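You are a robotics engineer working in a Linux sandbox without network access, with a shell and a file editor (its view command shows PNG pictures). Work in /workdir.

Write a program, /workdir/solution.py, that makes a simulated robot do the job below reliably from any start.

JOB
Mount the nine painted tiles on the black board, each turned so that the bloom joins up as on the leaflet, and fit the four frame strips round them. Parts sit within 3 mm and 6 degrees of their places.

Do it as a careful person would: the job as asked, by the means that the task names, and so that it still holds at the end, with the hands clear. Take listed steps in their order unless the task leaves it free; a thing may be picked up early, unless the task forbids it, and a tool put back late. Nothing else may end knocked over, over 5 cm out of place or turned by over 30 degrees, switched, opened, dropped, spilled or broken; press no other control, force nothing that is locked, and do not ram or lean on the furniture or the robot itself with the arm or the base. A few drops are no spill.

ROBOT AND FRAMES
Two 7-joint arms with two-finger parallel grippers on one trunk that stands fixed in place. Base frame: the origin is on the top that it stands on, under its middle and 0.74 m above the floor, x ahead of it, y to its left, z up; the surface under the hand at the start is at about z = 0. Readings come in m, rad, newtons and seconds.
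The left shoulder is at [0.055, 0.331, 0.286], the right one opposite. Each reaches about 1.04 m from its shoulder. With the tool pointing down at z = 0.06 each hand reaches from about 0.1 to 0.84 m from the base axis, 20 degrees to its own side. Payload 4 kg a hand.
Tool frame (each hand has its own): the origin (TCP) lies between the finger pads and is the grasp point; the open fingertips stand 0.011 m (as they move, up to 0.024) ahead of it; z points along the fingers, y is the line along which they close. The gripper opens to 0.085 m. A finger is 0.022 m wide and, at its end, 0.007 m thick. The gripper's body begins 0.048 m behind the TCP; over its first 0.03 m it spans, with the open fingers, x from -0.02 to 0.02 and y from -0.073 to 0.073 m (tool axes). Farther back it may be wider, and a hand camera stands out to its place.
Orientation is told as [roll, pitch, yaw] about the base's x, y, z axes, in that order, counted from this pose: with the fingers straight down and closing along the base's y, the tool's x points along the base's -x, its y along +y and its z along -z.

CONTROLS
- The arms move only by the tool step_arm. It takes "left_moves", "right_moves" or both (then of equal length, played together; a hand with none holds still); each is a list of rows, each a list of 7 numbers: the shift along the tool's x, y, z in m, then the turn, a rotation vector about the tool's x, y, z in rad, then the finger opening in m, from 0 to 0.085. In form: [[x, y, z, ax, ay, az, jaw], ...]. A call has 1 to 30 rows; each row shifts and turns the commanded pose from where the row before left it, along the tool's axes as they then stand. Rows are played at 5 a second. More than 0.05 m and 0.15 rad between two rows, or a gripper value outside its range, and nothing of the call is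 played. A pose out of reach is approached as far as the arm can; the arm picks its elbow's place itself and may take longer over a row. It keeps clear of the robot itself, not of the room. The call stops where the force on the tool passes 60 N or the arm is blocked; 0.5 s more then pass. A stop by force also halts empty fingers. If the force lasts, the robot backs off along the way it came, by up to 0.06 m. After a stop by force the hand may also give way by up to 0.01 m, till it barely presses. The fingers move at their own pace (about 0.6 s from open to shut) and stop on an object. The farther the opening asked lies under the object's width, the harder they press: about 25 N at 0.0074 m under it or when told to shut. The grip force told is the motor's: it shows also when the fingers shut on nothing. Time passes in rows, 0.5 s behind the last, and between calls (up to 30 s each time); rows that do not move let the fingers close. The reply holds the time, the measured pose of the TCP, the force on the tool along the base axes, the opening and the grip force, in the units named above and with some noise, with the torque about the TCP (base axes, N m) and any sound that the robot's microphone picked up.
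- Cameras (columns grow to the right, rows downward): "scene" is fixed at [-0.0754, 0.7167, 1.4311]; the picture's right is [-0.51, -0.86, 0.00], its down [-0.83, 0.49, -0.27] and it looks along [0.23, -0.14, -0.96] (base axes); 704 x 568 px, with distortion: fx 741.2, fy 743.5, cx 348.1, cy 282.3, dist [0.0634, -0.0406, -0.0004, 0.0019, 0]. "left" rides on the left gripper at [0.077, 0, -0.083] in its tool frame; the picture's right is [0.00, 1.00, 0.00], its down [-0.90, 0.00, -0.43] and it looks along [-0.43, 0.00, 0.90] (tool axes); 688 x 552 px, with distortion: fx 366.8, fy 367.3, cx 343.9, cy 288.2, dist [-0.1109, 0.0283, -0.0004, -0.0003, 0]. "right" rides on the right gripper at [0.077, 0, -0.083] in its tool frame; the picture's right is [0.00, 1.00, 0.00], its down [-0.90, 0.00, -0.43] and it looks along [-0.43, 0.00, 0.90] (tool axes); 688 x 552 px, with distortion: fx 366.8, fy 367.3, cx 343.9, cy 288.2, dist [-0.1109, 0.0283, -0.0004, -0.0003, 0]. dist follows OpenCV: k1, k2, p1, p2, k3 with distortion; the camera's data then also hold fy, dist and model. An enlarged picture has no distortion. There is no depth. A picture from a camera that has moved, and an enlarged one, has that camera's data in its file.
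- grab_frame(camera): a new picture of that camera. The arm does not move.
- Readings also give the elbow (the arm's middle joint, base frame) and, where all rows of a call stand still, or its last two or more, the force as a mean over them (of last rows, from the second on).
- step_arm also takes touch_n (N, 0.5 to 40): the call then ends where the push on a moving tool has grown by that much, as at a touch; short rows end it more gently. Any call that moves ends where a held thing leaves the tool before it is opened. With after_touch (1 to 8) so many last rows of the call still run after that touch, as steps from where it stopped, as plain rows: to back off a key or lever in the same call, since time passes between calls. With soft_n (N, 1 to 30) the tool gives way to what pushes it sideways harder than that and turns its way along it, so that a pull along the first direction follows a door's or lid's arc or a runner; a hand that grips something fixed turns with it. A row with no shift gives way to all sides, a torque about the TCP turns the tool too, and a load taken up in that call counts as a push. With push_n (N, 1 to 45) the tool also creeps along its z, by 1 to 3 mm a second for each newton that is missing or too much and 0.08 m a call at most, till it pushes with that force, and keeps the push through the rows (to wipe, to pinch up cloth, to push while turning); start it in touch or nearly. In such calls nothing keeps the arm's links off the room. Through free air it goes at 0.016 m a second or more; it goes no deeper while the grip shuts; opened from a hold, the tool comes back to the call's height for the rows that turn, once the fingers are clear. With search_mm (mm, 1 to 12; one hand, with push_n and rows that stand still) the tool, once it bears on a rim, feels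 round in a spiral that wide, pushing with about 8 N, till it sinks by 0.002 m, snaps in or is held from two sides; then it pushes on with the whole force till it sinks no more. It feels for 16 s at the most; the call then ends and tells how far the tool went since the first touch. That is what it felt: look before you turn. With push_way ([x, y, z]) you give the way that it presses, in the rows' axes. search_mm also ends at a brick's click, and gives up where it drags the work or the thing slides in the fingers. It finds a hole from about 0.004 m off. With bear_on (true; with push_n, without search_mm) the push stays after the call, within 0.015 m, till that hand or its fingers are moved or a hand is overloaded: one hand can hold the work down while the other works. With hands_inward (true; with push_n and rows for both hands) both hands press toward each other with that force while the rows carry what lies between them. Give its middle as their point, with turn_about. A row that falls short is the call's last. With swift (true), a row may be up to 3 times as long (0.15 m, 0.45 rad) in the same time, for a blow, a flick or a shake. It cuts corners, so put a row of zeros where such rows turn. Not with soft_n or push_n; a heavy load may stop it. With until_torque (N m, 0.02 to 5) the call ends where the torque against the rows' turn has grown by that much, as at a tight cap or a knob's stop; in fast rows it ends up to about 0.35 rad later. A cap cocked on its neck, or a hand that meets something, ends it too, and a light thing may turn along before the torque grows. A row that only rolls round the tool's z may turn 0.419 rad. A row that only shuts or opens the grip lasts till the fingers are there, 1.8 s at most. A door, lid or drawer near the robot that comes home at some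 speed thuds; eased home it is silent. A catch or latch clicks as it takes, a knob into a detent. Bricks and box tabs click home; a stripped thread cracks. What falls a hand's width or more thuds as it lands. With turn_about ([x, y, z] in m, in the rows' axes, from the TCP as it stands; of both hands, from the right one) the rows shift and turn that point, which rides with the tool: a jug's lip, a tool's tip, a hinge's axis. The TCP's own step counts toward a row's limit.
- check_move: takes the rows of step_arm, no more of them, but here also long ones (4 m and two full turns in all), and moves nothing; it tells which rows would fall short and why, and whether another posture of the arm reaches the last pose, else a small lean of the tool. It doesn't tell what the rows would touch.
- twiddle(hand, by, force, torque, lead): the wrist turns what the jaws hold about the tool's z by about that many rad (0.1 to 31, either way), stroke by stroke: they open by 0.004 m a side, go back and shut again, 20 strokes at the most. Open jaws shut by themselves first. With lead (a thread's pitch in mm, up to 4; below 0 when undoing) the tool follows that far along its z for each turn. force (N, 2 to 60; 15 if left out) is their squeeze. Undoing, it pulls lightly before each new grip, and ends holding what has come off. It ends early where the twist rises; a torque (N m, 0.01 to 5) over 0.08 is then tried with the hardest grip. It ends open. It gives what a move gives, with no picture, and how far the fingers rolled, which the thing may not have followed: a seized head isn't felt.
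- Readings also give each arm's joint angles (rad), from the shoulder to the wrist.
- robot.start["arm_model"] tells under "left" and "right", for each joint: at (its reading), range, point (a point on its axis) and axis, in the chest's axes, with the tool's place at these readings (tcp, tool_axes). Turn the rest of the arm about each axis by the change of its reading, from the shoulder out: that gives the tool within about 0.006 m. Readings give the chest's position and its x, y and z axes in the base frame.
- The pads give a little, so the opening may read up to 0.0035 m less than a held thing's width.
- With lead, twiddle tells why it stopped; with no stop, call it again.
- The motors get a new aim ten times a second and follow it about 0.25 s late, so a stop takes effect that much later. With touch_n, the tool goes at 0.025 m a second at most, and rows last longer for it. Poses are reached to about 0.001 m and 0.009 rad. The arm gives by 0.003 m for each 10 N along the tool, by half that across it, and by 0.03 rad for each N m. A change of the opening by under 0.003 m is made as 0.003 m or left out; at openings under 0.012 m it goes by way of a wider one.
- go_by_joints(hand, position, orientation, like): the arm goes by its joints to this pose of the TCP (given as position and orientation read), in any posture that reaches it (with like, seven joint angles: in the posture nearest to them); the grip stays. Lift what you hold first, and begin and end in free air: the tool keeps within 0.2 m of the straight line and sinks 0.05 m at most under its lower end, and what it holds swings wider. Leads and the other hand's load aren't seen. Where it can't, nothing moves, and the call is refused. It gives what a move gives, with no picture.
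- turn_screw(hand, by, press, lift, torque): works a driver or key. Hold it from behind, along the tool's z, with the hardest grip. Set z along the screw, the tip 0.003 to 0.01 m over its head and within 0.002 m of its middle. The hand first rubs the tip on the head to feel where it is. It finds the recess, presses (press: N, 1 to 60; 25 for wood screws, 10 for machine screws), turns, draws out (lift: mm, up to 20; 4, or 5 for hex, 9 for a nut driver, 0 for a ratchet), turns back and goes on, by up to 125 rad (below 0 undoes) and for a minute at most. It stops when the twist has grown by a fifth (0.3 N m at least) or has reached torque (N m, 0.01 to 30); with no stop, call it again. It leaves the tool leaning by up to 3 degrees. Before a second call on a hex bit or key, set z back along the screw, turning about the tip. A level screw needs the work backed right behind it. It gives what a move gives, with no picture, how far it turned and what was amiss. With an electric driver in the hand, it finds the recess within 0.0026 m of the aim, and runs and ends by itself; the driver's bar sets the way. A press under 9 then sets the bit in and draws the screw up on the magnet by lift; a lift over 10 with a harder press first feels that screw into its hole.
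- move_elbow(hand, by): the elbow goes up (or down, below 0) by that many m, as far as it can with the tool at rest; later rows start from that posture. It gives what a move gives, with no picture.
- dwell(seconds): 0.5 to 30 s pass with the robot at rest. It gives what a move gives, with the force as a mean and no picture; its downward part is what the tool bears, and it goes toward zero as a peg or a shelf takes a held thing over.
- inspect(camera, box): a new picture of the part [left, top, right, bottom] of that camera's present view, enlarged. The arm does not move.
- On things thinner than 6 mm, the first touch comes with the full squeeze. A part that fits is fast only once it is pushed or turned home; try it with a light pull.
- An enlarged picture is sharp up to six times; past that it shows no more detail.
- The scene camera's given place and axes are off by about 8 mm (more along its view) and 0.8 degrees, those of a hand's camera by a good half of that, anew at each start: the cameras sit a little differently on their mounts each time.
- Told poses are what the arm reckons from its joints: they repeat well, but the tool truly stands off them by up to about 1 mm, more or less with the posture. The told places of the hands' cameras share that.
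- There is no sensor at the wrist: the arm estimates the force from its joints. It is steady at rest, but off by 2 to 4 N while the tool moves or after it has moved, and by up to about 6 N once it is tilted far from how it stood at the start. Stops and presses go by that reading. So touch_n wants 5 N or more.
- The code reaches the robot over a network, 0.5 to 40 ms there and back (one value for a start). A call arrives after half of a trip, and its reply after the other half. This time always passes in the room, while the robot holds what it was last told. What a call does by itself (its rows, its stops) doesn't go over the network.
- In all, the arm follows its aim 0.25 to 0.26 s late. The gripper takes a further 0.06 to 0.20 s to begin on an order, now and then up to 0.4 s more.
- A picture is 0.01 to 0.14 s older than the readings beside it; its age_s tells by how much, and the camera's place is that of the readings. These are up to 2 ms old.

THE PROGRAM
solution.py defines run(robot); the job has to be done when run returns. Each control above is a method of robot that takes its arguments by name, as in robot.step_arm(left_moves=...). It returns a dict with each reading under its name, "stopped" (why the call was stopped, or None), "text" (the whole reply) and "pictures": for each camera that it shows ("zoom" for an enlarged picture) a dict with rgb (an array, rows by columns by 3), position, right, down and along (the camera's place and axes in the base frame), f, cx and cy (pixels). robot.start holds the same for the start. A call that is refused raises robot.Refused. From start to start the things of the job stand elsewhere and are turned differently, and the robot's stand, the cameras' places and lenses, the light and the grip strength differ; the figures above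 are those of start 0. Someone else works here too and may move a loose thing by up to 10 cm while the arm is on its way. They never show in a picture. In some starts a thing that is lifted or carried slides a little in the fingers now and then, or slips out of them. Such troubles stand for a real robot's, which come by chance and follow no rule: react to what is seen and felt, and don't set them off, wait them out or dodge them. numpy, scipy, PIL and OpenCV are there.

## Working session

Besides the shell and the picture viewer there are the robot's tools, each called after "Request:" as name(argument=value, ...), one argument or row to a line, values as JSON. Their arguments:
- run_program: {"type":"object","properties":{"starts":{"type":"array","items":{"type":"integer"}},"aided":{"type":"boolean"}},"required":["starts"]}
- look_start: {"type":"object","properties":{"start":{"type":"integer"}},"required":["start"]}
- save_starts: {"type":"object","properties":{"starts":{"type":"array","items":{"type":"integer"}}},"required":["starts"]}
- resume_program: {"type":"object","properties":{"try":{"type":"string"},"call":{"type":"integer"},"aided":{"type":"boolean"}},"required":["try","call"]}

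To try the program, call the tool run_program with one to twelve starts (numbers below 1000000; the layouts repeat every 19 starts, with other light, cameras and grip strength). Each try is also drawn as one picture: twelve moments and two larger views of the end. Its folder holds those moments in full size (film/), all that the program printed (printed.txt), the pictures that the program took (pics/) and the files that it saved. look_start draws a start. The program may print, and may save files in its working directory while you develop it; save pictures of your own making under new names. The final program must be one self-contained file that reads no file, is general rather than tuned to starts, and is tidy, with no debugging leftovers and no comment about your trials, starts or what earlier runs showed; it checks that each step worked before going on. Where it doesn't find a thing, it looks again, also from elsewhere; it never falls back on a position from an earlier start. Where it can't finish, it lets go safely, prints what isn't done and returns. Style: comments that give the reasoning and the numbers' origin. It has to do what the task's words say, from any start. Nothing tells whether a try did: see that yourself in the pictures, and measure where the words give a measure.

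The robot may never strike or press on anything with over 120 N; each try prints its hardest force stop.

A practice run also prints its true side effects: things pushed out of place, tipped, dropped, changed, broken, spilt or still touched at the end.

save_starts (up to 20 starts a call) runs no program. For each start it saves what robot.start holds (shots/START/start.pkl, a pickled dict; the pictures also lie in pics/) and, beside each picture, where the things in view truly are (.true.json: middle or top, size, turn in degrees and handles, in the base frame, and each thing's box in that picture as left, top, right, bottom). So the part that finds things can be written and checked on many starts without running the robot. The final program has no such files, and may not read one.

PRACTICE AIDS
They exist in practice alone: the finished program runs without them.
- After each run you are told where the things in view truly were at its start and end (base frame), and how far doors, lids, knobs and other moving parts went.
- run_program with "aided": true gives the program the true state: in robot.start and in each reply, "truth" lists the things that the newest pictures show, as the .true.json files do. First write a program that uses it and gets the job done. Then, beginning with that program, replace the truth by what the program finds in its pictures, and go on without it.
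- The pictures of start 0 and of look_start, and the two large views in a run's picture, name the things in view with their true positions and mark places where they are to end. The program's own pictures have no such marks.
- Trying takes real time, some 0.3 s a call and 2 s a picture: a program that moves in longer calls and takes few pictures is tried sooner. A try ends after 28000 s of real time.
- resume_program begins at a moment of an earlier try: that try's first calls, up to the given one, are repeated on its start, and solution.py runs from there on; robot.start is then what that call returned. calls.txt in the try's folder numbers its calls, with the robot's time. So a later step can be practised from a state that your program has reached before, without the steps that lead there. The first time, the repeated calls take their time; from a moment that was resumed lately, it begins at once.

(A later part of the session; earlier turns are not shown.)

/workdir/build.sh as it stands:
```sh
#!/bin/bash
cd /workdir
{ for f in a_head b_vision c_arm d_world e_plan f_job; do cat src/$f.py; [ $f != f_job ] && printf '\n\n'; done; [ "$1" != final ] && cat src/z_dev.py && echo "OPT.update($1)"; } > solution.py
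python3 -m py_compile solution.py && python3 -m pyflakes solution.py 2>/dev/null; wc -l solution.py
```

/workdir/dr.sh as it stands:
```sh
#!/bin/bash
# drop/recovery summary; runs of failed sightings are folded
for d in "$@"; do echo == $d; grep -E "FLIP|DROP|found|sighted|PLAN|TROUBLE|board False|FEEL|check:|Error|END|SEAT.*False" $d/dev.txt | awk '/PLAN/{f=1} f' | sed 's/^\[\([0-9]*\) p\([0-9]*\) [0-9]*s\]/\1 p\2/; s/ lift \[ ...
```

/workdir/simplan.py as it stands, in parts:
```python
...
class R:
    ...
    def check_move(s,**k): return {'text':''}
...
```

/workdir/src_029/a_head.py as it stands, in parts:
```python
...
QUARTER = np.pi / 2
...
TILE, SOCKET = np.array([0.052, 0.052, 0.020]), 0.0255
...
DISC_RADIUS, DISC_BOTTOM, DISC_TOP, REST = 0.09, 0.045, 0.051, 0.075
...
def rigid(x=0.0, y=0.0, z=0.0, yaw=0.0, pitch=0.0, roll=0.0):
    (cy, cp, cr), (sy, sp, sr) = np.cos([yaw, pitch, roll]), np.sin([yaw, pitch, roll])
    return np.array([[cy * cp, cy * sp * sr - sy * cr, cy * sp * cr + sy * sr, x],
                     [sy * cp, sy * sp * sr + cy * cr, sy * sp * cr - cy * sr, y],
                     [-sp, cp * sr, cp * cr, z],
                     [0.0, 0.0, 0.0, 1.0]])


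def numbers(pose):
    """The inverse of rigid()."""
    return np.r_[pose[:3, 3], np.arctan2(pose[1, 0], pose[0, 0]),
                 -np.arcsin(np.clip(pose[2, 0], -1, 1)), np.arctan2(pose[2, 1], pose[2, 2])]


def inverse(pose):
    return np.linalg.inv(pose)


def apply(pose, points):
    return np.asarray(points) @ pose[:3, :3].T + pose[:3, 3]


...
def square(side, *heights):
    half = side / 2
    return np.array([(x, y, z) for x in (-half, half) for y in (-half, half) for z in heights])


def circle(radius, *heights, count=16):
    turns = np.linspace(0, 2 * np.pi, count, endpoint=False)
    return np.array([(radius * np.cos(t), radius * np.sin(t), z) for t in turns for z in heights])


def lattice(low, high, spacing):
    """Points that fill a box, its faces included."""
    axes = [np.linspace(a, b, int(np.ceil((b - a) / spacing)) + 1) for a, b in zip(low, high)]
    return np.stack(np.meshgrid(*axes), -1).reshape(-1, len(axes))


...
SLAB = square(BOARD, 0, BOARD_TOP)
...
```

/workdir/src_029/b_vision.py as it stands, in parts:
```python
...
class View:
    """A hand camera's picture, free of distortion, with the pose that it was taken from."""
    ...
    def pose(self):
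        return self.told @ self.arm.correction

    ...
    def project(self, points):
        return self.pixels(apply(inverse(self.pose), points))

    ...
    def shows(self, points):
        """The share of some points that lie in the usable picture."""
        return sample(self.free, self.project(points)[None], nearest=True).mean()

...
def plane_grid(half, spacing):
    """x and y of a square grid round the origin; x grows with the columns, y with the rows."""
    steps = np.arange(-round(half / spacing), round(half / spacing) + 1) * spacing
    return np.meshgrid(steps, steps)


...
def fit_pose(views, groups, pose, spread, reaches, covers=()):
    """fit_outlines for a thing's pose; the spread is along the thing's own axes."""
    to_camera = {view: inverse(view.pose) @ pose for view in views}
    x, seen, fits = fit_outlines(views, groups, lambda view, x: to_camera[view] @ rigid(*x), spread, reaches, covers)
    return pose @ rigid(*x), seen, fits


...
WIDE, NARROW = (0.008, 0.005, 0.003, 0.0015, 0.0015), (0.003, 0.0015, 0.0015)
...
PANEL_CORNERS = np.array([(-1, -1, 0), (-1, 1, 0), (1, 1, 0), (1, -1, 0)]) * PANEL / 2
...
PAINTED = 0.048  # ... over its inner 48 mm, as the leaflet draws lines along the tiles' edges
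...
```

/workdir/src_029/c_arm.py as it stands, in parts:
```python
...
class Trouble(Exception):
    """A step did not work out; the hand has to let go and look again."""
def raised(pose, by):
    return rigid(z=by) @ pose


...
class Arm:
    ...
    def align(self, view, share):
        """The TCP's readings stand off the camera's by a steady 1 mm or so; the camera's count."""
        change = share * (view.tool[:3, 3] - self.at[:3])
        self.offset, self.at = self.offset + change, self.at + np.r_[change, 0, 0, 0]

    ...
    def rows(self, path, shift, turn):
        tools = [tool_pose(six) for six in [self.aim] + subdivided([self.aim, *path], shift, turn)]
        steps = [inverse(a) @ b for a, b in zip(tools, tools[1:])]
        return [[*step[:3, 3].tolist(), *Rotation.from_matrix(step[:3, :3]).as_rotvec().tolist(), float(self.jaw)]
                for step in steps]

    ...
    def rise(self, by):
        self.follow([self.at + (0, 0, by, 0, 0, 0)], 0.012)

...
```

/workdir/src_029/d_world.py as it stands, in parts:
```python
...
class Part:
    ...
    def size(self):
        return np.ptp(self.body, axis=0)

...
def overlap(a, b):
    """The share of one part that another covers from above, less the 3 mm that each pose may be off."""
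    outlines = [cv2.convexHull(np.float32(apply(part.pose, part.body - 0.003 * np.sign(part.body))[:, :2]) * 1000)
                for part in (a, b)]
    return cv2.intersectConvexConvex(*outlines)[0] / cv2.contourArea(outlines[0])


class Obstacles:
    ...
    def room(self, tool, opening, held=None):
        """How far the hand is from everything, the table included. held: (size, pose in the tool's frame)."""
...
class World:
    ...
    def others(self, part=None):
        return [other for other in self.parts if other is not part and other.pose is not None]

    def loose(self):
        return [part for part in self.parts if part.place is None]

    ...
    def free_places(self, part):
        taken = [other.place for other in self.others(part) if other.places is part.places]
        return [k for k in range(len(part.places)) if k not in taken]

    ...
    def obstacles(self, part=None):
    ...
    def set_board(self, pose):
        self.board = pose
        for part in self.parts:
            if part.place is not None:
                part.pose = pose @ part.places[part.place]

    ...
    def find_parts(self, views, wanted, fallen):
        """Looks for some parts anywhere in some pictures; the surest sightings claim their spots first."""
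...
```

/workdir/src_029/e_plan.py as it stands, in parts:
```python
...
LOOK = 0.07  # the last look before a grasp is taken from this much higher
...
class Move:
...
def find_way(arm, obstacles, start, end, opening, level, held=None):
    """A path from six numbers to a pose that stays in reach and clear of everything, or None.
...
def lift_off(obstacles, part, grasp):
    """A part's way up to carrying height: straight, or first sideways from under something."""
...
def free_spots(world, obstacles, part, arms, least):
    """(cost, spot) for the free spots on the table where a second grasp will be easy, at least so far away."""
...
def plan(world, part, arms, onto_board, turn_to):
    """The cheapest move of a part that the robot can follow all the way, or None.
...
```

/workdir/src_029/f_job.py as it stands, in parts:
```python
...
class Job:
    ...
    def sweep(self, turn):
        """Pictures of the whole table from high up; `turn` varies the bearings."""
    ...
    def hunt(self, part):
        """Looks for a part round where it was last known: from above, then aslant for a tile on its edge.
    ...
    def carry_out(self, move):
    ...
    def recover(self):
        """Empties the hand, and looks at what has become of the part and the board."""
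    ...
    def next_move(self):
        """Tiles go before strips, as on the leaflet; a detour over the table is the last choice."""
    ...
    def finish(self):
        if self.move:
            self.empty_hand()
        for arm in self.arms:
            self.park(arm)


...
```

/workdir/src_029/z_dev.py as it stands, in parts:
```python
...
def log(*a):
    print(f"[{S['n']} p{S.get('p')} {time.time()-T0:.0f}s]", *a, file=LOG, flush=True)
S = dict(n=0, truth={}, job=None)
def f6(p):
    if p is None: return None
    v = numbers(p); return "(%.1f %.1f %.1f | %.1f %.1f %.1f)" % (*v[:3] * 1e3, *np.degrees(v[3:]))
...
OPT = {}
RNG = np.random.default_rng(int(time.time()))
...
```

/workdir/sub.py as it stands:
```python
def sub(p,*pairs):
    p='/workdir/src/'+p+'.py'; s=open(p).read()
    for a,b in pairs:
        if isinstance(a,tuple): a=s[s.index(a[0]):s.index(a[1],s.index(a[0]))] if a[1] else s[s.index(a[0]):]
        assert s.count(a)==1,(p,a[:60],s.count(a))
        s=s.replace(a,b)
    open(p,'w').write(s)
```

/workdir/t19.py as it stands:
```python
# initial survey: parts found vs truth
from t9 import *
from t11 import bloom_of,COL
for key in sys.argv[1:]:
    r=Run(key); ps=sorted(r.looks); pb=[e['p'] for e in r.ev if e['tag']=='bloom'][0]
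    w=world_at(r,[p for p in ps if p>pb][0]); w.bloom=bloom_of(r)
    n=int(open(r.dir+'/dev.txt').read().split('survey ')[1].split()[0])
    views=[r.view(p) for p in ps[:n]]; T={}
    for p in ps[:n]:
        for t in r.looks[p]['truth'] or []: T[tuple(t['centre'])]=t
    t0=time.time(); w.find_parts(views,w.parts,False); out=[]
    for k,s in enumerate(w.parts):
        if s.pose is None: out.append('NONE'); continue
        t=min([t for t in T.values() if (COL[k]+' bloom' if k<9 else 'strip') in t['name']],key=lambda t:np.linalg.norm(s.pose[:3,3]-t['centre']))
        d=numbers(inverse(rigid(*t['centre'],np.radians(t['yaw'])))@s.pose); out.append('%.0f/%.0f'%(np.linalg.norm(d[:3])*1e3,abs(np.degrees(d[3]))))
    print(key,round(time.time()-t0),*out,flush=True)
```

```bash
cd /workdir && python3 - <<'E'
from sub import sub
sub('a_head',("""   known; the part is measured again before the grasp, in the fingers, and on the board.
   A part that is not found seated afterwards simply counts as loose again.
""","""   known; the part is measured again before the grasp, in the fingers, and on the board.
4. A part that slips, is moved or is not found seated is looked for from several sides and counts
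   as loose again. If it has toppled, it is first set upright on a free spot of the table.
5. At the end all parts are measured on the board once more, and the hands go aside.
"""))
sub('b_vision',
("""        \"\"\"A grey picture in which one kind of thing is high and its surroundings are low.\"\"\"
""","""        \"\"\"A grey picture in which one kind of thing is high and its surroundings are low.

        "dark": the board and holes. "colour": paint. "warm", "tan" and "oak": wood, by ever stricter tests.
        "light wood" and "socket": a tile's underside and the hole in it. "no blue", "no green": ink and paint.
        \"\"\"
"""),
("""    offset = offsets[best[1]] + step * 0.5 * (before - after)[best] / np.minimum((before - 2 * top + after)[best], -1e-6)
""","""    bend = np.minimum((before - 2 * top + after)[best], -1e-6)
    offset = offsets[best[1]] + step * 0.5 * (before - after)[best] / bend  # the top of a parabola through the peak
"""),
("""            rays = (quad - view.centre) / view.f
            _, turns, shifts, _ = cv2.solvePnPGeneric(square(side, 0)[[0, 1, 3, 2]], rays, np.eye(3), None, flags=cv2.SOLVEPNP_IPPE)
""","""            model, rays = square(side, 0)[[0, 1, 3, 2]], (quad - view.centre) / view.f
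            _, turns, shifts, _ = cv2.solvePnPGeneric(model, rays, np.eye(3), None, flags=cv2.SOLVEPNP_IPPE)
"""),
("""                pose = spot @ rigid((column - reach) * self.SPACING, (row - reach) * self.SPACING, TILE[2] / 2, self.YAWS[turn])
""","""                pose = spot @ rigid(x[0, column] + inset, y[row, 0] + inset, TILE[2] / 2, self.YAWS[turn])
"""),
("""        found, reach, rgb = [], 6, view.rgb.astype(np.float32)
        x, y = plane_grid(PAINTED / 2 + reach * self.SPACING, self.SPACING)
""","""        found, rgb = [], view.rgb.astype(np.float32)
        x, y = plane_grid(PAINTED / 2 + 0.015, self.SPACING)  # the colour may lie 15 mm off a tile's middle
        inset = len(self.disc) // 2 * self.SPACING  # from a window's corner to its middle
"""),
('''def cut_out(view, rgb, top, side=PAINTED):
    """The picture of a square in the xy plane of the pose `top`, and which points of it are seen."""''',
'''def cut_out(view, rgb, top, side=PAINTED):
    """The picture of a square in the xy plane of the pose `top`."""'''),
("""PAINTED = 0.048  # ... over its inner 48 mm, as the leaflet draws lines along the tiles' edges
INK = 0.0011  # the width of those lines at full size; they lie above and left of the edges that they mark
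""","""PAINTED = 0.048  # ... over its inner 48 mm, as the leaflet draws lines along the tiles' edges
INK = 0.0011  # the width of those lines at full size; they lie above and left of the edges that they mark
TILE_TOP = rigid(z=TILE[2] / 2)
"""),
("""TILE_TOP = rigid(z=TILE[2] / 2)


def fit_painting""","def fit_painting"),
)
sub('c_arm',
("""        return min(4 * (span - 0.255), 10 * (0.715 - span), QUARTER - 0.1 - rise, bend.real - np.cos(1.95), bend.imag - 0.1)
""","""        return min(4 * (span - 0.255), 10 * (0.715 - span), QUARTER - 0.1 - rise,
                   bend.real - np.cos(1.95), bend.imag - 0.1)
"""),
("""    def look(self):
        view = View(self.robot.grab_frame(camera=self.name)["pictures"][self.name], self)
        self.align(view, 0.2)
        return view
""","""    def ask(self, control, **arguments):
        try:
            return control(**arguments)
        except self.robot.Refused as refusal:
            self.aim = self.at
            raise Trouble(f"the {self.name} arm refused: {refusal}") from refusal

    def look(self):
        view = View(self.ask(self.robot.grab_frame, camera=self.name)["pictures"][self.name], self)
        self.align(view, 0.2)
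        return view

    def look_closely(self, view, points):
        \"\"\"An enlarged picture of some points that the last picture shows.\"\"\"
        pixels = view.project(points) - view.centre + (self.lens["cx"], self.lens["cy"])
        box = [int(value) for value in (*pixels.min(0), *pixels.max(0))]
        return View(self.ask(self.robot.inspect, camera=self.name, box=box)["pictures"]["zoom"], self)
"""),
("""        return not rows or "fall short" not in self.robot.check_move(**{self.name + "_moves": rows})["text"]
""","""        return not rows or "fall short" not in self.ask(self.robot.check_move, **{self.name + "_moves": rows})["text"]
"""),
("""            try:
                reply = self.robot.step_arm(**{self.name + "_moves": rows[first:first + 30]}, **options)
            except self.robot.Refused as refusal:
                self.aim = self.at
                raise Trouble(f"the {self.name} arm refused to move: {refusal}") from refusal
""","""            reply = self.ask(self.robot.step_arm, **{self.name + "_moves": rows[first:first + 30]}, **options)
"""),
)
sub('d_world',
("""                if pose[2, 3] > form.size[2] / 2 - 0.006 and pose[2, 2] > 0.65:  # not sunk, nor rolled into another form
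""","""                sunk, rolled_over = pose[2, 3] < form.size[2] / 2 - 0.006, pose[2, 2] < 0.65
                if not (sunk or rolled_over):
"""),
("""            outlines = [(name, [apply(self.face, square(side, 0))]) for name, side in (("light wood", TILE[0]), ("socket", SOCKET))]
""","""            outlines = [(name, [apply(self.face, square(side, 0))])
                        for name, side in (("light wood", TILE[0]), ("socket", SOCKET))]
"""),
("""        known = np.concatenate([apply(part.pose, part.body) for part in self.others()] + [apply(self.board, SLAB)])[:, :2]
""","""        solids = [apply(part.pose, part.body) for part in self.others()] + [apply(self.board, SLAB)]
        known = np.concatenate(solids)[:, :2]
"""),
("""        return solids + ([] if self.disc is None else [apply(self.disc, circle(DISC_RADIUS + 0.002, DISC_BOTTOM, DISC_TOP))])
""","""        if self.disc is not None:
            solids.append(apply(self.disc, circle(DISC_RADIUS + 0.002, DISC_BOTTOM, DISC_TOP)))
        return solids
"""),
("""        clouds += [(apply(other.pose, lattice(-other.size / 2, other.size / 2, 0.005)), 0) for other in self.others(part)]
""","""        clouds += [(apply(other.pose, lattice(-other.size / 2, other.size / 2, 0.005)), 0)
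                   for other in self.others(part)]
"""),
("""            face = np.concatenate([circle(r, 0.048, count=int(1000 * r) + 1) for r in np.arange(0, DISC_RADIUS, 0.0058)])
""","""            face = np.concatenate([circle(radius, (DISC_BOTTOM + DISC_TOP) / 2, count=int(1000 * radius) + 1)
                                   for radius in np.arange(0, DISC_RADIUS, 0.0058)])
"""),
("""            if part and not any(seen.is_tile == other.is_tile and overlap(seen, other) > 0.2 and abs(seen.pose[2, 3] - other.pose[2, 3]) < 0.012 for other in self.others()):
""","""            if part and not any(is_same(seen, other) for other in self.others()):
"""),
("""class Obstacles:
""","""def is_same(a, b):
    \"\"\"Whether two sightings are of one part, as two could not fill the same space.\"\"\"
    return a.is_tile == b.is_tile and overlap(a, b) > 0.2 and abs(a.pose[2, 3] - b.pose[2, 3]) < 0.012


class Obstacles:
"""),
("""        for k in self.free_places(part):
            x, y, z, yaw, pitch, roll = numbers(inverse(self.board @ part.places[k]) @ part.pose)
            if np.hypot(x, y) < 0.0024 and abs(z) < 0.003 and abs(yaw) < 0.084 and np.hypot(pitch, roll) < 0.09 \\
                    and not part.toppled:
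""","""        for k in [] if part.toppled else self.free_places(part):
            x, y, z, yaw, pitch, roll = numbers(inverse(self.board @ part.places[k]) @ part.pose)
            if np.hypot(x, y) < 0.0024 and abs(z) < 0.003 and abs(yaw) < 0.084 and np.hypot(pitch, roll) < 0.09:
"""),
)
sub('e_plan',
("""            if min(map(arm.ease, tools)) >= ease and all(obstacles.room(tool, opening, held) >= margin for tool in tools):
""","""            in_reach = min(map(arm.ease, tools)) >= ease
            if in_reach and all(obstacles.room(tool, opening, held) >= margin for tool in tools):
"""),
("""    \"\"\"Where the tool goes for a strip on its edge to sink onto its foot: 2 cm the way that it leans, and a little up.\"\"\"
""","""    \"\"\"Where the tool goes for a strip on its edge to sink onto its foot: 2 cm the way it leans, and a little up.\"\"\"
"""),
("""        room, opening = max((min(side, *(obstacles.room(raised(tool, z), part.width + 2 * side) for z in (0, 0.02, 0.045, LOOK))),
                             part.width + 2 * side) for side in (0.009, 0.006, 0.004))
""","""        room, opening = best_opening(obstacles, part, tool)
"""),
("""def moves(obstacles,""","""def best_opening(obstacles, part, tool):
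    \"\"\"(room, opening) for the opening that keeps the descending fingers farthest from the part and all else.\"\"\"
    descent = [raised(tool, z) for z in (0, 0.02, 0.045, LOOK)]
    return max((min(side, *(obstacles.room(pose, part.width + 2 * side) for pose in descent)), part.width + 2 * side)
               for side in (0.009, 0.006, 0.004))


def moves(obstacles,"""),
("""                waiting.append((cost + extra + 300 * max(0.006 - room, 0) + 0.4 * strain + (arm is not arms[0]) + tried ** 2,
                                Move(part, arm, grasp, opening, place, goal, hover)))
""","""                extra += 300 * max(0.006 - room, 0) + 0.4 * strain + (arm is not arms[0]) + tried ** 2
                waiting.append((cost + extra, Move(part, arm, grasp, opening, place, goal, hover)))
"""),
("""    spots = None if onto_board and not part.toppled else free_spots(world, obstacles, part, arms, 0 if righting else 0.04)

    def goals(arm, grasp):
        if spots is None:
""","""    mounting = onto_board and not part.toppled
    spots = [] if mounting else free_spots(world, obstacles, part, arms, 0 if righting else 0.04)

    def goals(arm, grasp):
        if mounting:
"""),
("""        arm, grasp = move.arm, move.grasp
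        move.lift = lift_off(obstacles, part, grasp)
        move.approach = move.lift and find_way(arm, all_things, arm.at, raised(part.pose @ grasp, LOOK), move.opening, 0.12)
""","""        arm, grasp = move.arm, move.grasp
        above = raised(part.pose @ grasp, LOOK)
        move.lift = lift_off(obstacles, part, grasp)
        move.approach = move.lift and find_way(arm, all_things, arm.at, above, move.opening, LOW)
"""),
)
sub('c_arm',("""HIGH = 0.33  # at this height a hand passes over the leaflet, the tallest thing on the table
""","""HIGH = 0.33  # at this height a hand passes over the leaflet, the tallest thing on the table
LOW = 0.12  # and at this one over all else
"""))
sub('f_job',
("""            pixels = view.project(apply(panel, 1.2 * PANEL_CORNERS)) - view.centre + (arm.lens["cx"], arm.lens["cy"])
            box = [int(value) for value in (*pixels.min(0), *pixels.max(0))]
            zoom = View(self.robot.inspect(camera=arm.name, box=box)["pictures"]["zoom"], arm)
            panel, seen, fits = fit_pose([zoom], [("no blue", [PANEL_CORNERS])], panel, (0.005,) * 3 + (0.05,) * 3, NARROW)
""","""            zoom = arm.look_closely(view, apply(panel, 1.2 * PANEL_CORNERS))
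            spread = (0.005,) * 3 + (0.05,) * 3
            panel, seen, fits = fit_pose([zoom], [("no blue", [PANEL_CORNERS])], panel, spread, NARROW)
"""),
("""            part.pose, part.toppled, part.sure = tile.pose, 1, True  # it shows too little from above; the jaws will tell
""","""            # On its edge it shows too little from above; the jaws will tell whether it is there.
            part.pose, part.toppled, part.sure = tile.pose, 1, True
"""),
("HIGH if self.world.panel is None else 0.12","HIGH if self.world.panel is None else LOW"),
("arm.rise(max(0, 0.12 - arm.at[2]))","arm.rise(max(0, LOW - arm.at[2]))"),
("""    \"\"\"Whether an action ran to its end; if not, prints why.\"\"\"
    try:
        action(*arguments)
    except Trouble as trouble:
""","""    \"\"\"Whether an action ran to its end; if not, prints why. A fit that breaks down is a trouble like any other.\"\"\"
    try:
        action(*arguments)
    except (Trouble, ValueError, cv2.error) as trouble:
"""),
)
E
awk 'length>120{print FILENAME":"FNR": "length}' src/[a-f]_*.py; ./build.sh final; python3 t19.py 028_start245 030_start256 2>&1 | cut -c1-200 | tail; python3 -c "
import numpy as np
print(round((0.024+6*0.0025)/0.0025), round((0.024+0.015)/0.0025), round(0.024/0.0025))"
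```

```text
1750 solution.py
028_start245 25 1/0 1/0 0/0 1/0 1/0 1/0 2/1 1/0 0/0 2/0 2/0 2/1 1/0
030_start256 24 1/0 1/0 0/0 1/0 1/0 1/0 1/1 1/0 1/0 0/0 0/0 1/0 2/0
16 16 10
```

```bash
cd /workdir && python3 - <<'E'
from sub import sub
sub('f_job',
("""        self.turns = [0.35, -0.25, 0.15]  # by how much the bearings differ in further sweeps
""","""        self.turns = itertools.cycle((0, 0.35, -0.25, 0.15))  # each sweep looks from other bearings than the last
"""),
("""    def sweep(self, turn):
        \"\"\"Pictures of the whole table from high up; `turn` varies the bearings.\"\"\"
        views = []
""","""    def sweep(self):
        \"\"\"Pictures of the whole table from high up.\"\"\"
        views, turn = [], next(self.turns)
"""),
("""        for turn in (0, *self.turns):
            views += self.sweep(turn)
""","""        for _ in range(4):
            views += self.sweep()
"""),
("""    def check_board(self, mounted=()):
""","""    def search(self, parts):
        \"\"\"Looks for some parts on the whole table.\"\"\"
        for part in parts:
            part.searches += 1
        self.world.find_parts(self.sweep(), parts, fallen=True)
        for part in parts:
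            if part.pose is not None:
                self.hunt(part)

    def check_board(self, mounted=()):
"""),
(("        loose = self.world.loose()\n        loose = [part","            if move := plan("),
"""        loose = self.world.loose()
        known = [part for part in loose if part.pose is not None]
        due = [part for part in known if part.is_tile == loose[0].is_tile]
        due.sort(key=lambda part: len(part.mishaps) + part.put_off + 3 * part.lies_low)  # what lies on top goes first
        in_the_way = [part for part in known if part not in due and any(map(part.crowds, due))]
        for part, onto_board in [(part, True) for part in due] + [(part, False) for part in due + in_the_way]:
"""),
(("""        world = self.world
        if self.move:
            self.recover()""","    def finish("),
"""        world, loose = self.world, self.world.loose()
        if self.move:
            self.recover()
        elif lost := [part for part in loose if part.pose is None and not part.searches]:
            self.search(lost)  # before a hand can run into them
        elif not loose:
            self.check_board(world.parts)
            self.over = not world.loose()
        elif move := self.next_move():
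            self.carry_out(move)
        elif min(part.searches for part in loose) < 3:
            self.search(loose)
        else:
            self.over = True

"""),
)
sub('d_world',
("""    put_off: int = 0  # how often no move was found for it
""","""    put_off: int = 0  # how often no move was found for it
    searches: int = 0  # how often the whole table was searched for it
"""),
("""    def held_by(self, tool, grasp):
""","""    def crowds(self, other):
        \"\"\"Whether it lies within an open finger's reach, 6 cm, of another part's middle.\"\"\"
        return (abs(apply(inverse(self.pose), other.pose[:3, 3])) < self.size / 2 + 0.06).all()

    def held_by(self, tool, grasp):
"""))
sub('z_dev',("_init, _run = Job.__init__, run\n","""_prep = Job.prepare
def _p(job):
    _prep(job)
    for k in OPT.get('lose', []): job.world.parts[k].pose = None; log('LOST', k)
Job.prepare = _p
_seat = Job.seat
def _s(job, move):
    S['seats'] = S.get('seats', 0) + 1
    if S['seats'] in OPT.get('shove', []):
        w = job.world; r = RNG.uniform(.01, .08) * np.exp(1j * RNG.uniform(0, 6.3)); t = RNG.uniform(-.2, .2)
        w.set_board(w.board @ rigid(r.real, r.imag, 0, t)); move.goal = w.board @ move.part.places[move.place]; log('SHOVE', f6(w.board))
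    return _seat(job, move)
Job.seat = _s
_init, _run = Job.__init__, run
"""))
E
sed -i 's/FLIP|DROP/FLIP|DROP|LOST|SHOVE/' dr.sh; grep -n "turns" simplan.py t2*.py | head -3; ./build.sh "shove=[1,4,8,13,16], lose=[2,10]"
```

```text
1896 solution.py
```

Request:
run_program(
  starts=[266,267],
  aided=true,
)

```text
start 266: the program ran to its end; ended at 1605 s after 960 calls; force stops 0; side effects: none; picture: runs/031_start266/film.png
truly, at the start (base frame, m): black mounting board middle [0.39, 0.431, 0.018], turned -91.0 degrees; blue bloom tile middle [0.26, 0.903, 0.01], turned 149.0 degrees; purple bloom tile middle [0.292, 0.802, 0.01], turned -45.0 degrees; pink bloom tile middle [0.104, 0.656, 0.01], turned 49.0 degrees; teal bloom tile middle [0.381, 0.615, 0.01], turned 56.0 degrees; white bloom tile middle [0.095, 0.77, 0.01], turned 28.0 degrees; red bloom tile middle [0.19, 0.411, 0.01], turned 38.0 degrees; green bloom tile middle [0.107, 0.52, 0.01], turned 130.0 degrees; yellow bloom tile middle [0.552, 0.828, 0.01], turned -95.0 degrees; orange bloom tile middle [0.384, 0.718, 0.01], turned 35.0 degrees; oak frame strip middle [0.392, 0.265, 0.011], turned 3.0 degrees; oak frame strip middle [0.368, 0.214, 0.011], turned -175.0 degrees; oak frame strip middle [0.38, 0.154, 0.011], turned -4.0 degrees; oak frame strip middle [0.289, 0.072, 0.011], turned -6.0 degrees; painted clock face middle [0.358, -0.085, 0.048], turned -90.0 degrees; face rest middle [0.358, -0.085, 0.023], turned -90.0 degrees
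truly, at the end (base frame, m): black mounting board middle [0.39, 0.431, 0.018], turned -91.0 degrees; blue bloom tile middle [0.324, 0.499, 0.023], turned -91.0 degrees; purple bloom tile middle [0.323, 0.432, 0.023], turned -91.0 degrees; pink bloom tile middle [0.322, 0.366, 0.023], turned -91.0 degrees; teal bloom tile middle [0.391, 0.497, 0.023], turned -91.0 degrees; white bloom tile middle [0.39, 0.432, 0.023], turned -91.0 degrees; red bloom tile middle [0.389, 0.366, 0.023], turned -91.0 degrees; green bloom tile middle [0.457, 0.496, 0.023], turned -91.0 degrees; yellow bloom tile middle [0.456, 0.43, 0.023], turned -91.0 degrees; orange bloom tile middle [0.455, 0.365, 0.023], turned -91.0 degrees; oak frame strip middle [0.391, 0.544, 0.024], turned -1.0 degrees; oak frame strip middle [0.503, 0.429, 0.024], turned -91.0 degrees; oak frame strip middle [0.388, 0.318, 0.024], turned 179.0 degrees; oak frame strip middle [0.277, 0.434, 0.024], turned 89.0 degrees; pin holder middle [0.403, -0.533, 0.013], turned -90.0 degrees; clock movement middle [0.268, -0.475, 0.025], turned -84.0 degrees
Trouble: the jaws did not close on the tile for row 1, column 1
Trouble: the board is not where it was
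Trouble: the left arm did not arrive: stopped in row 8 (left hand): the held thing left the tool; the commanded pose is now the measured one
Trouble: the board is not where it was
Trouble: there is no clear way for the tile for row 2, column 3
Trouble: the left arm did not arrive: stopped in row 6 (left hand): the held thing left the tool; the commanded pose is now the measured one
Trouble: the board is not where it was
Trouble: the left arm did not arrive: stopped in row 5 (left hand): the held thing left the tool; the commanded pose is now the measured one
Trouble: the left arm did not arrive: stopped in row 14 (left hand): the held thing left the tool; the commanded pose is now the measured one
Trouble: the board is not where it was
Trouble: the left arm did not arrive: stopped in row 11 (left hand): the held thing left the tool; the commanded pose is now the measured one
Trouble: the left arm did not arrive: stopped in row 7 (left hand): the held thing left the tool; the commanded pose is now the measured one

start 267: the program ran to its end; ended at 1302 s after 822 calls; force stops 0; side effects: none; picture: runs/031_start267/film.png
truly, at the start (base frame, m): black mounting board middle [0.328, -0.137, 0.018], turned -89.0 degrees; blue bloom tile middle [0.307, 0.242, 0.01], turned 162.0 degrees; purple bloom tile middle [0.343, 0.061, 0.01], turned 51.0 degrees; pink bloom tile middle [0.37, 0.334, 0.01], turned 35.0 degrees; teal bloom tile middle [0.565, 0.283, 0.01], turned 100.0 degrees; white bloom tile middle [0.08, -0.082, 0.01], turned 104.0 degrees; red bloom tile middle [0.253, 0.062, 0.01], turned -72.0 degrees; green bloom tile middle [0.242, 0.339, 0.01], turned 138.0 degrees; yellow bloom tile middle [0.418, 0.227, 0.01], turned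 93.0 degrees; orange bloom tile middle [0.061, 0.172, 0.01], turned 55.0 degrees; oak frame strip middle [0.304, -0.301, 0.011], turned -1.0 degrees; oak frame strip middle [0.341, -0.348, 0.011], turned -180.0 degrees; oak frame strip middle [0.32, -0.396, 0.011], turned 1.0 degrees; oak frame strip middle [0.197, -0.49, 0.011], turned 152.0 degrees; leaflet middle [0.6, -0.054, 0.133], turned -98.0 degrees
truly, at the end (base frame, m): black mounting board middle [0.328, -0.137, 0.018], turned -89.0 degrees; blue bloom tile middle [0.261, -0.071, 0.023], turned -89.0 degrees; purple bloom tile middle [0.261, -0.137, 0.023], turned -89.0 degrees; pink bloom tile middle [0.263, -0.204, 0.023], turned -90.0 degrees; teal bloom tile middle [0.326, -0.071, 0.023], turned -89.0 degrees; white bloom tile middle [0.328, -0.136, 0.023], turned -89.0 degrees; red bloom tile middle [0.329, -0.203, 0.023], turned -90.0 degrees; green bloom tile middle [0.393, -0.07, 0.023], turned -89.0 degrees; yellow bloom tile middle [0.394, -0.136, 0.023], turned -89.0 degrees; orange bloom tile middle [0.394, -0.201, 0.023], turned -89.0 degrees; oak frame strip middle [0.33, -0.25, 0.024], turned -179.0 degrees; oak frame strip middle [0.326, -0.023, 0.024], turned 1.0 degrees; oak frame strip middle [0.215, -0.139, 0.024], turned 91.0 degrees; oak frame strip middle [0.44, -0.135, 0.024], turned -89.0 degrees; painted clock face middle [0.308, -0.635, 0.048], turned -90.0 degrees; face rest middle [0.308, -0.635, 0.023], turned -90.0 degrees
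Trouble: the board is not where it was
Trouble: the board is not where it was
Trouble: the left arm did not arrive: stopped in row 7 (left hand): the held thing left the tool; the commanded pose is now the measured one
Trouble: the left arm did not arrive: stopped in row 10 (left hand): the held thing left the tool; the commanded pose is now the measured one
Trouble: the board is not where it was
Trouble: the board is not where it was
```

```bash
cd /workdir && for d in runs/031*; do echo == $d; grep -E "LOST|SHOVE|  board|TROUBLE|FEEL" $d/dev.txt | grep -A3 SHOVE | cut -d']' -f2- | cut -c1-110 | grep -v "^--"; grep -A5 "LOST 10" $d/dev.txt | cut -c1-120; done
```

```text
== runs/031_start266
 SHOVE (445.7 442.3 -0.5 | -93.1 -0.0 0.0)
   board False (445.7 442.3 -0.5 | -93.1 -0.0 0.0) true(390 431 18 | -91 t0) [5, 4, 2]/[75, 230, 93]
 TROUBLE in carry_out the board is not where it was
   board False (445.7 442.3 -0.5 | -93.1 -0.0 0.0) true(390 431 18 | -91 t0) [6, 2, 8]/[217, 202, 160]
 SHOVE (390.4 406.5 0.0 | -81.8 -0.0 0.0)
   board False (390.4 406.5 0.0 | -81.8 -0.0 0.0) true(390 431 18 | -91 t0) [2, 7, 0]/[119, 221, 148]
 TROUBLE in carry_out the board is not where it was
   board False (390.4 406.5 0.0 | -81.8 -0.0 0.0) true(390 431 18 | -91 t0) [10, 5, 1]/[197, 136, 155]
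 SHOVE (385.0 475.5 0.0 | -101.0 -0.0 0.0)
   board False (385.0 475.5 0.0 | -101.0 -0.0 0.0) true(390 431 18 | -91 t0) [3, 0, 0]/[90, 81, 73]
 TROUBLE in carry_out the board is not where it was
   board False (385.0 475.5 0.0 | -101.0 -0.0 0.0) true(390 431 18 | -91 t0) [7, 2, 0]/[153, 86, 159]
 SHOVE (402.6 436.9 0.0 | -90.4 -0.0 0.0)
 TROUBLE in follow the left arm did not arrive: stopped in row 14 (left hand): the held thing left the tool; t
   board False (402.6 436.9 0.0 | -90.4 -0.0 0.0) true(390 431 18 | -91 t0) [5, 0, 0]/[212, 22, 152]
   board True (388.9 431.4 0.0 | -91.1 -0.0 0.0) true(390 431 18 | -91 t0) [207, 20, 127]/[209, 22, 152]
 SHOVE (436.0 440.8 0.0 | -91.5 -0.0 0.0)
   board False (436.0 440.8 0.0 | -91.5 -0.0 0.0) true(390 431 18 | -91 t0) [0, 0]/[23, 41]
 TROUBLE in carry_out the board is not where it was
   board False (436.0 440.8 0.0 | -91.5 -0.0 0.0) true(390 431 18 | -91 t0) [11, 0]/[160, 119]
[88 p24 93s] LOST 10
[135 p38 199s] sighted orange 0 (383.5 717.6 12.8 | 35.0 1.8 0.1) true(384 718 10 | 35 t0)
[135 p38 199s] sighted strip2 0 (391.6 264.7 10.3 | 2.9 -0.1 -1.3) true(392 265 11 | 3 t0)
[139 p39 209s] sighted orange 0 (384.5 718.9 12.2 | 35.4 -4.7 3.4) true(384 718 10 | 35 t0)
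[152 p43 219s] found3d orange True 0 (384.3 718.0 10.3 | 35.2 -0.7 0.4) true(384 718 10 | 35 t0) m0.96
[152 p43 219s]   SEAT orange False []
== runs/031_start267
 SHOVE (384.3 -124.2 -0.2 | -91.2 -0.0 0.0)
   board False (384.3 -124.2 -0.2 | -91.2 -0.0 0.0) true(328 -137 18 | -89 t0) [4, 5, 2]/[77, 126, 145]
 TROUBLE in carry_out the board is not where it was
   board False (384.3 -124.2 -0.2 | -91.2 -0.0 0.0) true(328 -137 18 | -89 t0) [9, 2, 1]/[223, 204, 158]
 SHOVE (328.2 -160.9 0.0 | -79.9 -0.0 0.0)
   board False (328.2 -160.9 0.0 | -79.9 -0.0 0.0) true(328 -137 18 | -89 t0) [0, 1, 0]/[58, 121, 114]
 TROUBLE in carry_out the board is not where it was
   board False (328.2 -160.9 0.0 | -79.9 -0.0 0.0) true(328 -137 18 | -89 t0) [13, 0, 4]/[190, 159, 138]
 SHOVE (320.6 -92.0 0.0 | -99.0 -0.0 0.0)
 TROUBLE in follow the left arm did not arrive: stopped in row 10 (left hand): the held thing left the tool; t
   board False (320.6 -92.0 0.0 | -99.0 -0.0 0.0) true(328 -137 18 | -89 t0) [9, 0, 5]/[222, 91, 156]
   board True (327.9 -137.5 0.0 | -89.3 -0.0 0.0) true(328 -137 18 | -89 t0) [185, 82, 136]/[189, 86, 141]
 SHOVE (341.1 -131.8 0.0 | -88.5 -0.0 0.0)
   board False (341.1 -131.8 0.0 | -88.5 -0.0 0.0) true(328 -137 18 | -89 t0) [12, 0]/[62, 53]
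 TROUBLE in carry_out the board is not where it was
   board False (341.1 -131.8 0.0 | -88.5 -0.0 0.0) true(328 -137 18 | -89 t0) [9, 1]/[221, 156]
 SHOVE (373.0 -125.5 0.0 | -89.5 -0.0 0.0)
   board False (373.0 -125.5 0.0 | -89.5 -0.0 0.0) true(328 -137 18 | -89 t0) [4, 0]/[35, 20]
 TROUBLE in carry_out the board is not where it was
   board False (373.0 -125.5 0.0 | -89.5 -0.0 0.0) true(328 -137 18 | -89 t0) [7, 0]/[99, 80]
[95 p28 92s] LOST 10
[142 p42 205s] sighted orange 0 (61.4 171.8 11.1 | 55.5 0.3 0.1) true(61 172 10 | 55 t0)
[142 p42 205s] sighted strip2 0 (303.9 -301.1 10.7 | -0.3 -1.0 -0.7) true(304 -301 11 | -1 t0)
[145 p43 214s] sighted orange 0 (61.4 172.6 13.4 | 54.4 -4.9 3.5) true(61 172 10 | 55 t0)
[161 p47 227s] found3d orange True 0 (60.8 172.3 10.2 | 55.1 0.2 0.5) true(61 172 10 | 55 t0) m0.92
[161 p47 227s]   SEAT orange False []
```

```bash
cd /workdir && ls runs/031_start266 runs/029_start251; cp -r src src_031; ./build.sh
```

```text
runs/029_start251:
calls.txt
film
film.png
pics
printed.txt
solution.py

runs/031_start266:
calls.txt
dev.txt
ev.pkl
film
film.png
pics
printed.txt
solution.py
1896 solution.py
```

Request:
run_program(
  starts=[287,288,291,292,293,295],
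  aided=true,
)

```text
start 287: the program ran to its end; ended at 594 s after 445 calls; force stops 0; side effects: none; picture: runs/032_start287/film.png
truly, at the start (base frame, m): black mounting board middle [0.347, 0.054, 0.018], turned -91.0 degrees; blue bloom tile middle [0.205, 0.342, 0.01], turned 112.0 degrees; purple bloom tile middle [0.32, 0.27, 0.01], turned -75.0 degrees; pink bloom tile middle [0.303, 0.353, 0.01], turned -106.0 degrees; teal bloom tile middle [0.497, 0.476, 0.01], turned 31.0 degrees; white bloom tile middle [0.228, 0.259, 0.01], turned -91.0 degrees; red bloom tile middle [0.135, 0.262, 0.01], turned -98.0 degrees; green bloom tile middle [0.501, 0.326, 0.01], turned -172.0 degrees; yellow bloom tile middle [0.355, 0.515, 0.01], turned 107.0 degrees; orange bloom tile middle [0.11, 0.065, 0.01], turned -103.0 degrees; oak frame strip middle [0.235, -0.109, 0.011], turned 3.0 degrees; oak frame strip middle [0.342, -0.172, 0.011], turned -179.0 degrees; oak frame strip middle [0.338, -0.228, 0.011], turned 4.0 degrees; oak frame strip middle [0.323, -0.352, 0.011], turned 13.0 degrees; leaflet middle [0.594, -0.041, 0.133], turned -90.0 degrees
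truly, at the end (base frame, m): black mounting board middle [0.347, 0.054, 0.018], turned -91.0 degrees; blue bloom tile middle [0.283, 0.121, 0.023], turned -91.0 degrees; purple bloom tile middle [0.281, 0.055, 0.023], turned -91.0 degrees; pink bloom tile middle [0.279, -0.01, 0.023], turned -91.0 degrees; teal bloom tile middle [0.348, 0.12, 0.023], turned -92.0 degrees; white bloom tile middle [0.348, 0.053, 0.023], turned -91.0 degrees; red bloom tile middle [0.345, -0.012, 0.023], turned -92.0 degrees; green bloom tile middle [0.415, 0.119, 0.023], turned -91.0 degrees; yellow bloom tile middle [0.414, 0.053, 0.023], turned -91.0 degrees; orange bloom tile middle [0.412, -0.013, 0.023], turned -91.0 degrees; oak frame strip middle [0.234, 0.057, 0.024], turned 89.0 degrees; oak frame strip middle [0.35, 0.167, 0.024], turned -1.0 degrees; oak frame strip middle [0.345, -0.059, 0.024], turned 179.0 degrees; oak frame strip middle [0.461, 0.051, 0.024], turned -91.0 degrees; painted clock face middle [0.308, -0.485, 0.048], turned -90.0 degrees; leaflet middle [0.597, -0.71, 0.133], turned -90.0 degrees

start 288: the program ran to its end; ended at 621 s after 464 calls; force stops 0; side effects: none; picture: runs/032_start288/film.png
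truly, at the start (base frame, m): black mounting board middle [0.368, -0.01, 0.018], turned -90.0 degrees; blue bloom tile middle [0.363, 0.353, 0.01], turned 162.0 degrees; purple bloom tile middle [0.255, 0.326, 0.01], turned 16.0 degrees; pink bloom tile middle [0.496, 0.369, 0.01], turned -110.0 degrees; teal bloom tile middle [0.444, 0.251, 0.01], turned -73.0 degrees; white bloom tile middle [0.166, 0.259, 0.01], turned -131.0 degrees; red bloom tile middle [0.128, 0.111, 0.01], turned 174.0 degrees; green bloom tile middle [0.349, 0.269, 0.01], turned 96.0 degrees; yellow bloom tile middle [0.33, 0.171, 0.01], turned 163.0 degrees; orange bloom tile middle [0.424, 0.16, 0.01], turned -38.0 degrees; oak frame strip middle [0.436, -0.18, 0.011], turned 172.0 degrees; oak frame strip middle [0.362, -0.237, 0.011], turned -179.0 degrees; oak frame strip middle [0.302, -0.298, 0.011], turned -9.0 degrees; oak frame strip middle [0.386, -0.44, 0.011], turned -168.0 degrees; leaflet middle [0.677, 0.006, 0.133], turned -89.0 degrees
truly, at the end (base frame, m): black mounting board middle [0.368, -0.01, 0.018], turned -90.0 degrees; blue bloom tile middle [0.301, 0.056, 0.023], turned -90.0 degrees; purple bloom tile middle [0.302, -0.01, 0.023], turned -90.0 degrees; pink bloom tile middle [0.301, -0.076, 0.023], turned -90.0 degrees; teal bloom tile middle [0.368, 0.056, 0.023], turned -90.0 degrees; white bloom tile middle [0.367, -0.009, 0.023], turned -90.0 degrees; red bloom tile middle [0.368, -0.075, 0.023], turned -90.0 degrees; green bloom tile middle [0.433, 0.056, 0.023], turned -89.0 degrees; yellow bloom tile middle [0.433, -0.009, 0.023], turned -90.0 degrees; orange bloom tile middle [0.434, -0.075, 0.023], turned -90.0 degrees; oak frame strip middle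 [0.368, -0.123, 0.024], turned 180.0 degrees; oak frame strip middle [0.367, 0.103, 0.024], turned 0.0 degrees; oak frame strip middle [0.255, -0.01, 0.024], turned 90.0 degrees; oak frame strip middle [0.48, -0.009, 0.024], turned -90.0 degrees; painted clock face middle [0.358, -0.535, 0.048], turned -90.0 degrees; face rest middle [0.358, -0.535, 0.023], turned -90.0 degrees

start 291: the program ran to its end; ended at 617 s after 452 calls; force stops 0; side effects: none; picture: runs/032_start291/film.png
truly, at the start (base frame, m): black mounting board middle [0.4, -0.069, 0.018], turned -93.0 degrees; blue bloom tile middle [0.392, 0.267, 0.01], turned -48.0 degrees; purple bloom tile middle [0.538, 0.313, 0.01], turned 84.0 degrees; pink bloom tile middle [0.296, 0.309, 0.01], turned 17.0 degrees; teal bloom tile middle [0.276, 0.192, 0.01], turned -24.0 degrees; white bloom tile middle [0.083, 0.148, 0.01], turned 140.0 degrees; red bloom tile middle [0.294, 0.407, 0.01], turned -179.0 degrees; green bloom tile middle [0.211, 0.054, 0.01], turned -19.0 degrees; yellow bloom tile middle [0.425, 0.369, 0.01], turned 64.0 degrees; orange bloom tile middle [0.165, 0.289, 0.01], turned -144.0 degrees; oak frame strip middle [0.306, -0.23, 0.011], turned 0.0 degrees; oak frame strip middle [0.338, -0.298, 0.011], turned -177.0 degrees; oak frame strip middle [0.385, -0.364, 0.011], turned 175.0 degrees; oak frame strip middle [0.413, -0.479, 0.011], turned -169.0 degrees; leaflet middle [0.668, -0.023, 0.133], turned -94.0 degrees
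truly, at the end (base frame, m): black mounting board middle [0.4, -0.069, 0.018], turned -93.0 degrees; blue bloom tile middle [0.338, 0.001, 0.023], turned -93.0 degrees; purple bloom tile middle [0.335, -0.065, 0.023], turned -94.0 degrees; pink bloom tile middle [0.331, -0.131, 0.023], turned -93.0 degrees; teal bloom tile middle [0.403, -0.003, 0.023], turned -93.0 degrees; white bloom tile middle [0.401, -0.068, 0.023], turned -93.0 degrees; red bloom tile middle [0.397, -0.135, 0.023], turned -93.0 degrees; green bloom tile middle [0.47, -0.006, 0.023], turned -92.0 degrees; yellow bloom tile middle [0.467, -0.072, 0.023], turned -93.0 degrees; orange bloom tile middle [0.464, -0.138, 0.023], turned -93.0 degrees; oak frame strip middle [0.288, -0.063, 0.024], turned 87.0 degrees; oak frame strip middle [0.407, 0.044, 0.024], turned -3.0 degrees; oak frame strip middle [0.514, -0.075, 0.024], turned -93.0 degrees; oak frame strip middle [0.395, -0.181, 0.024], turned 177.0 degrees; painted clock face middle [0.358, -0.585, 0.048], turned -90.0 degrees; face rest middle [0.358, -0.585, 0.023], turned -90.0 degrees

start 292: the program ran to its end; ended at 619 s after 457 calls; force stops 0; side effects: none; picture: runs/032_start292/film.png
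truly, at the start (base frame, m): black mounting board middle [0.362, -0.074, 0.018], turned -84.0 degrees; blue bloom tile middle [0.375, 0.403, 0.01], turned 108.0 degrees; purple bloom tile middle [0.572, 0.36, 0.01], turned 144.0 degrees; pink bloom tile middle [0.348, 0.26, 0.01], turned -35.0 degrees; teal bloom tile middle [0.547, 0.231, 0.01], turned 6.0 degrees; white bloom tile middle [0.089, 0.232, 0.01], turned -145.0 degrees; red bloom tile middle [0.439, 0.13, 0.01], turned 167.0 degrees; green bloom tile middle [0.281, 0.366, 0.01], turned 133.0 degrees; yellow bloom tile middle [0.364, 0.124, 0.01], turned -89.0 degrees; orange bloom tile middle [0.158, 0.09, 0.01], turned 0.0 degrees; oak frame strip middle [0.358, -0.235, 0.011], turned 0.0 degrees; oak frame strip middle [0.328, -0.29, 0.011], turned 0.0 degrees; oak frame strip middle [0.358, -0.339, 0.011], turned -1.0 degrees; oak frame strip middle [0.225, -0.418, 0.011], turned -179.0 degrees; leaflet middle [0.663, -0.066, 0.133], turned -90.0 degrees
truly, at the end (base frame, m): black mounting board middle [0.362, -0.074, 0.018], turned -84.0 degrees; blue bloom tile middle [0.289, -0.015, 0.023], turned -84.0 degrees; purple bloom tile middle [0.297, -0.081, 0.023], turned -84.0 degrees; pink bloom tile middle [0.304, -0.146, 0.023], turned -84.0 degrees; teal bloom tile middle [0.355, -0.008, 0.023], turned -84.0 degrees; white bloom tile middle [0.362, -0.073, 0.023], turned -83.0 degrees; red bloom tile middle [0.369, -0.14, 0.023], turned -84.0 degrees; green bloom tile middle [0.421, -0.001, 0.023], turned -84.0 degrees; yellow bloom tile middle [0.428, -0.067, 0.023], turned -84.0 degrees; orange bloom tile middle [0.434, -0.132, 0.023], turned -84.0 degrees; oak frame strip middle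 [0.375, -0.186, 0.024], turned -174.0 degrees; oak frame strip middle [0.35, 0.039, 0.024], turned 6.0 degrees; oak frame strip middle [0.25, -0.086, 0.024], turned 96.0 degrees; oak frame strip middle [0.475, -0.062, 0.024], turned -84.0 degrees; painted clock face middle [0.358, -0.585, 0.048], turned -90.0 degrees; face rest middle [0.358, -0.585, 0.023], turned -90.0 degrees

start 293: the program ran to its end; ended at 668 s after 468 calls; force stops 0; side effects: none; picture: runs/032_start293/film.png
truly, at the start (base frame, m): black mounting board middle [0.389, -0.001, 0.018], turned -89.0 degrees; blue bloom tile middle [0.136, 0.129, 0.01], turned 11.0 degrees; purple bloom tile middle [0.464, 0.42, 0.01], turned 11.0 degrees; pink bloom tile middle [0.251, 0.185, 0.01], turned -91.0 degrees; teal bloom tile middle [0.526, 0.322, 0.01], turned -116.0 degrees; white bloom tile middle [0.5, 0.19, 0.01], turned 80.0 degrees; red bloom tile middle [0.268, 0.363, 0.01], turned 31.0 degrees; green bloom tile middle [0.189, -0.021, 0.01], turned 174.0 degrees; yellow bloom tile middle [0.416, 0.315, 0.01], turned 2.0 degrees; orange bloom tile middle [0.142, 0.259, 0.01], turned -173.0 degrees; oak frame strip middle [0.427, -0.175, 0.011], turned -4.0 degrees; oak frame strip middle [0.375, -0.228, 0.011], turned -179.0 degrees; oak frame strip middle [0.418, -0.28, 0.011], turned -4.0 degrees; oak frame strip middle [0.315, -0.406, 0.011], turned -167.0 degrees; leaflet middle [0.679, -0.115, 0.133], turned -88.0 degrees
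truly, at the end (base frame, m): black mounting board middle [0.39, 0.002, 0.018], turned -89.0 degrees; blue bloom tile middle [0.322, 0.066, 0.023], turned -89.0 degrees; purple bloom tile middle [0.324, 0.0, 0.023], turned -89.0 degrees; pink bloom tile middle [0.326, -0.066, 0.023], turned -89.0 degrees; teal bloom tile middle [0.388, 0.067, 0.023], turned -88.0 degrees; white bloom tile middle [0.39, 0.002, 0.023], turned -89.0 degrees; red bloom tile middle [0.391, -0.064, 0.023], turned -89.0 degrees; green bloom tile middle [0.454, 0.07, 0.023], turned -89.0 degrees; yellow bloom tile middle [0.455, 0.004, 0.023], turned -89.0 degrees; orange bloom tile middle [0.458, -0.062, 0.023], turned -89.0 degrees; oak frame strip middle [0.393, -0.111, 0.024], turned -178.0 degrees; oak frame strip middle [0.387, 0.115, 0.024], turned 2.0 degrees; oak frame strip middle [0.503, 0.005, 0.024], turned -89.0 degrees; painted clock face middle [0.358, -0.535, 0.048], turned -90.0 degrees; face rest middle [0.358, -0.535, 0.023], turned -90.0 degrees; clock movement middle [0.268, -0.925, 0.025], turned -84.0 degrees

start 295: the program ran to its end; ended at 709 s after 495 calls; force stops 0; side effects: none; picture: runs/032_start295/film.png
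truly, at the start (base frame, m): black mounting board middle [0.326, 0.069, 0.018], turned 178.0 degrees; blue bloom tile middle [0.14, 0.174, 0.01], turned 116.0 degrees; purple bloom tile middle [0.373, 0.39, 0.01], turned 92.0 degrees; pink bloom tile middle [0.395, 0.465, 0.01], turned -14.0 degrees; teal bloom tile middle [0.49, 0.383, 0.01], turned -17.0 degrees; white bloom tile middle [0.234, 0.394, 0.01], turned -169.0 degrees; red bloom tile middle [0.501, 0.252, 0.01], turned 75.0 degrees; yellow bloom tile middle [0.528, 0.482, 0.01], turned -62.0 degrees; orange bloom tile middle [0.255, 0.285, 0.01], turned -159.0 degrees; oak frame strip middle [0.363, -0.09, 0.011], turned -1.0 degrees; oak frame strip middle [0.381, -0.14, 0.011], turned -177.0 degrees; oak frame strip middle [0.358, -0.189, 0.011], turned -1.0 degrees; oak frame strip middle [0.236, -0.241, 0.011], turned 6.0 degrees; leaflet middle [0.666, 0.193, 0.133], turned -92.0 degrees
truly, at the end (base frame, m): black mounting board middle [0.327, 0.067, 0.018], turned 178.0 degrees; blue bloom tile middle [0.263, 0.135, 0.023], turned -92.0 degrees; purple bloom tile middle [0.261, 0.069, 0.023], turned -92.0 degrees; pink bloom tile middle [0.259, 0.003, 0.023], turned -92.0 degrees; teal bloom tile middle [0.329, 0.133, 0.023], turned -91.0 degrees; white bloom tile middle [0.327, 0.067, 0.023], turned -92.0 degrees; red bloom tile middle [0.325, 0.001, 0.023], turned -92.0 degrees; green bloom tile middle [0.395, 0.131, 0.023], turned -92.0 degrees; yellow bloom tile middle [0.392, 0.065, 0.023], turned -92.0 degrees; orange bloom tile middle [0.391, 0.0, 0.023], turned -92.0 degrees; oak frame strip middle [0.215, 0.07, 0.024], turned 88.0 degrees; oak frame strip middle [0.44, 0.063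, 0.024], turned -92.0 degrees; oak frame strip middle [0.331, 0.18, 0.024], turned -2.0 degrees; oak frame strip middle [0.324, -0.046, 0.024], turned 178.0 degrees; clock movement middle [0.268, -0.825, 0.025], turned -84.0 degrees; painted clock face middle [0.358, -0.435, 0.048], turned -90.0 degrees
Trouble: the left arm did not arrive: stopped in row 8 (left hand): the held thing left the tool; the commanded pose is now the measured one
```

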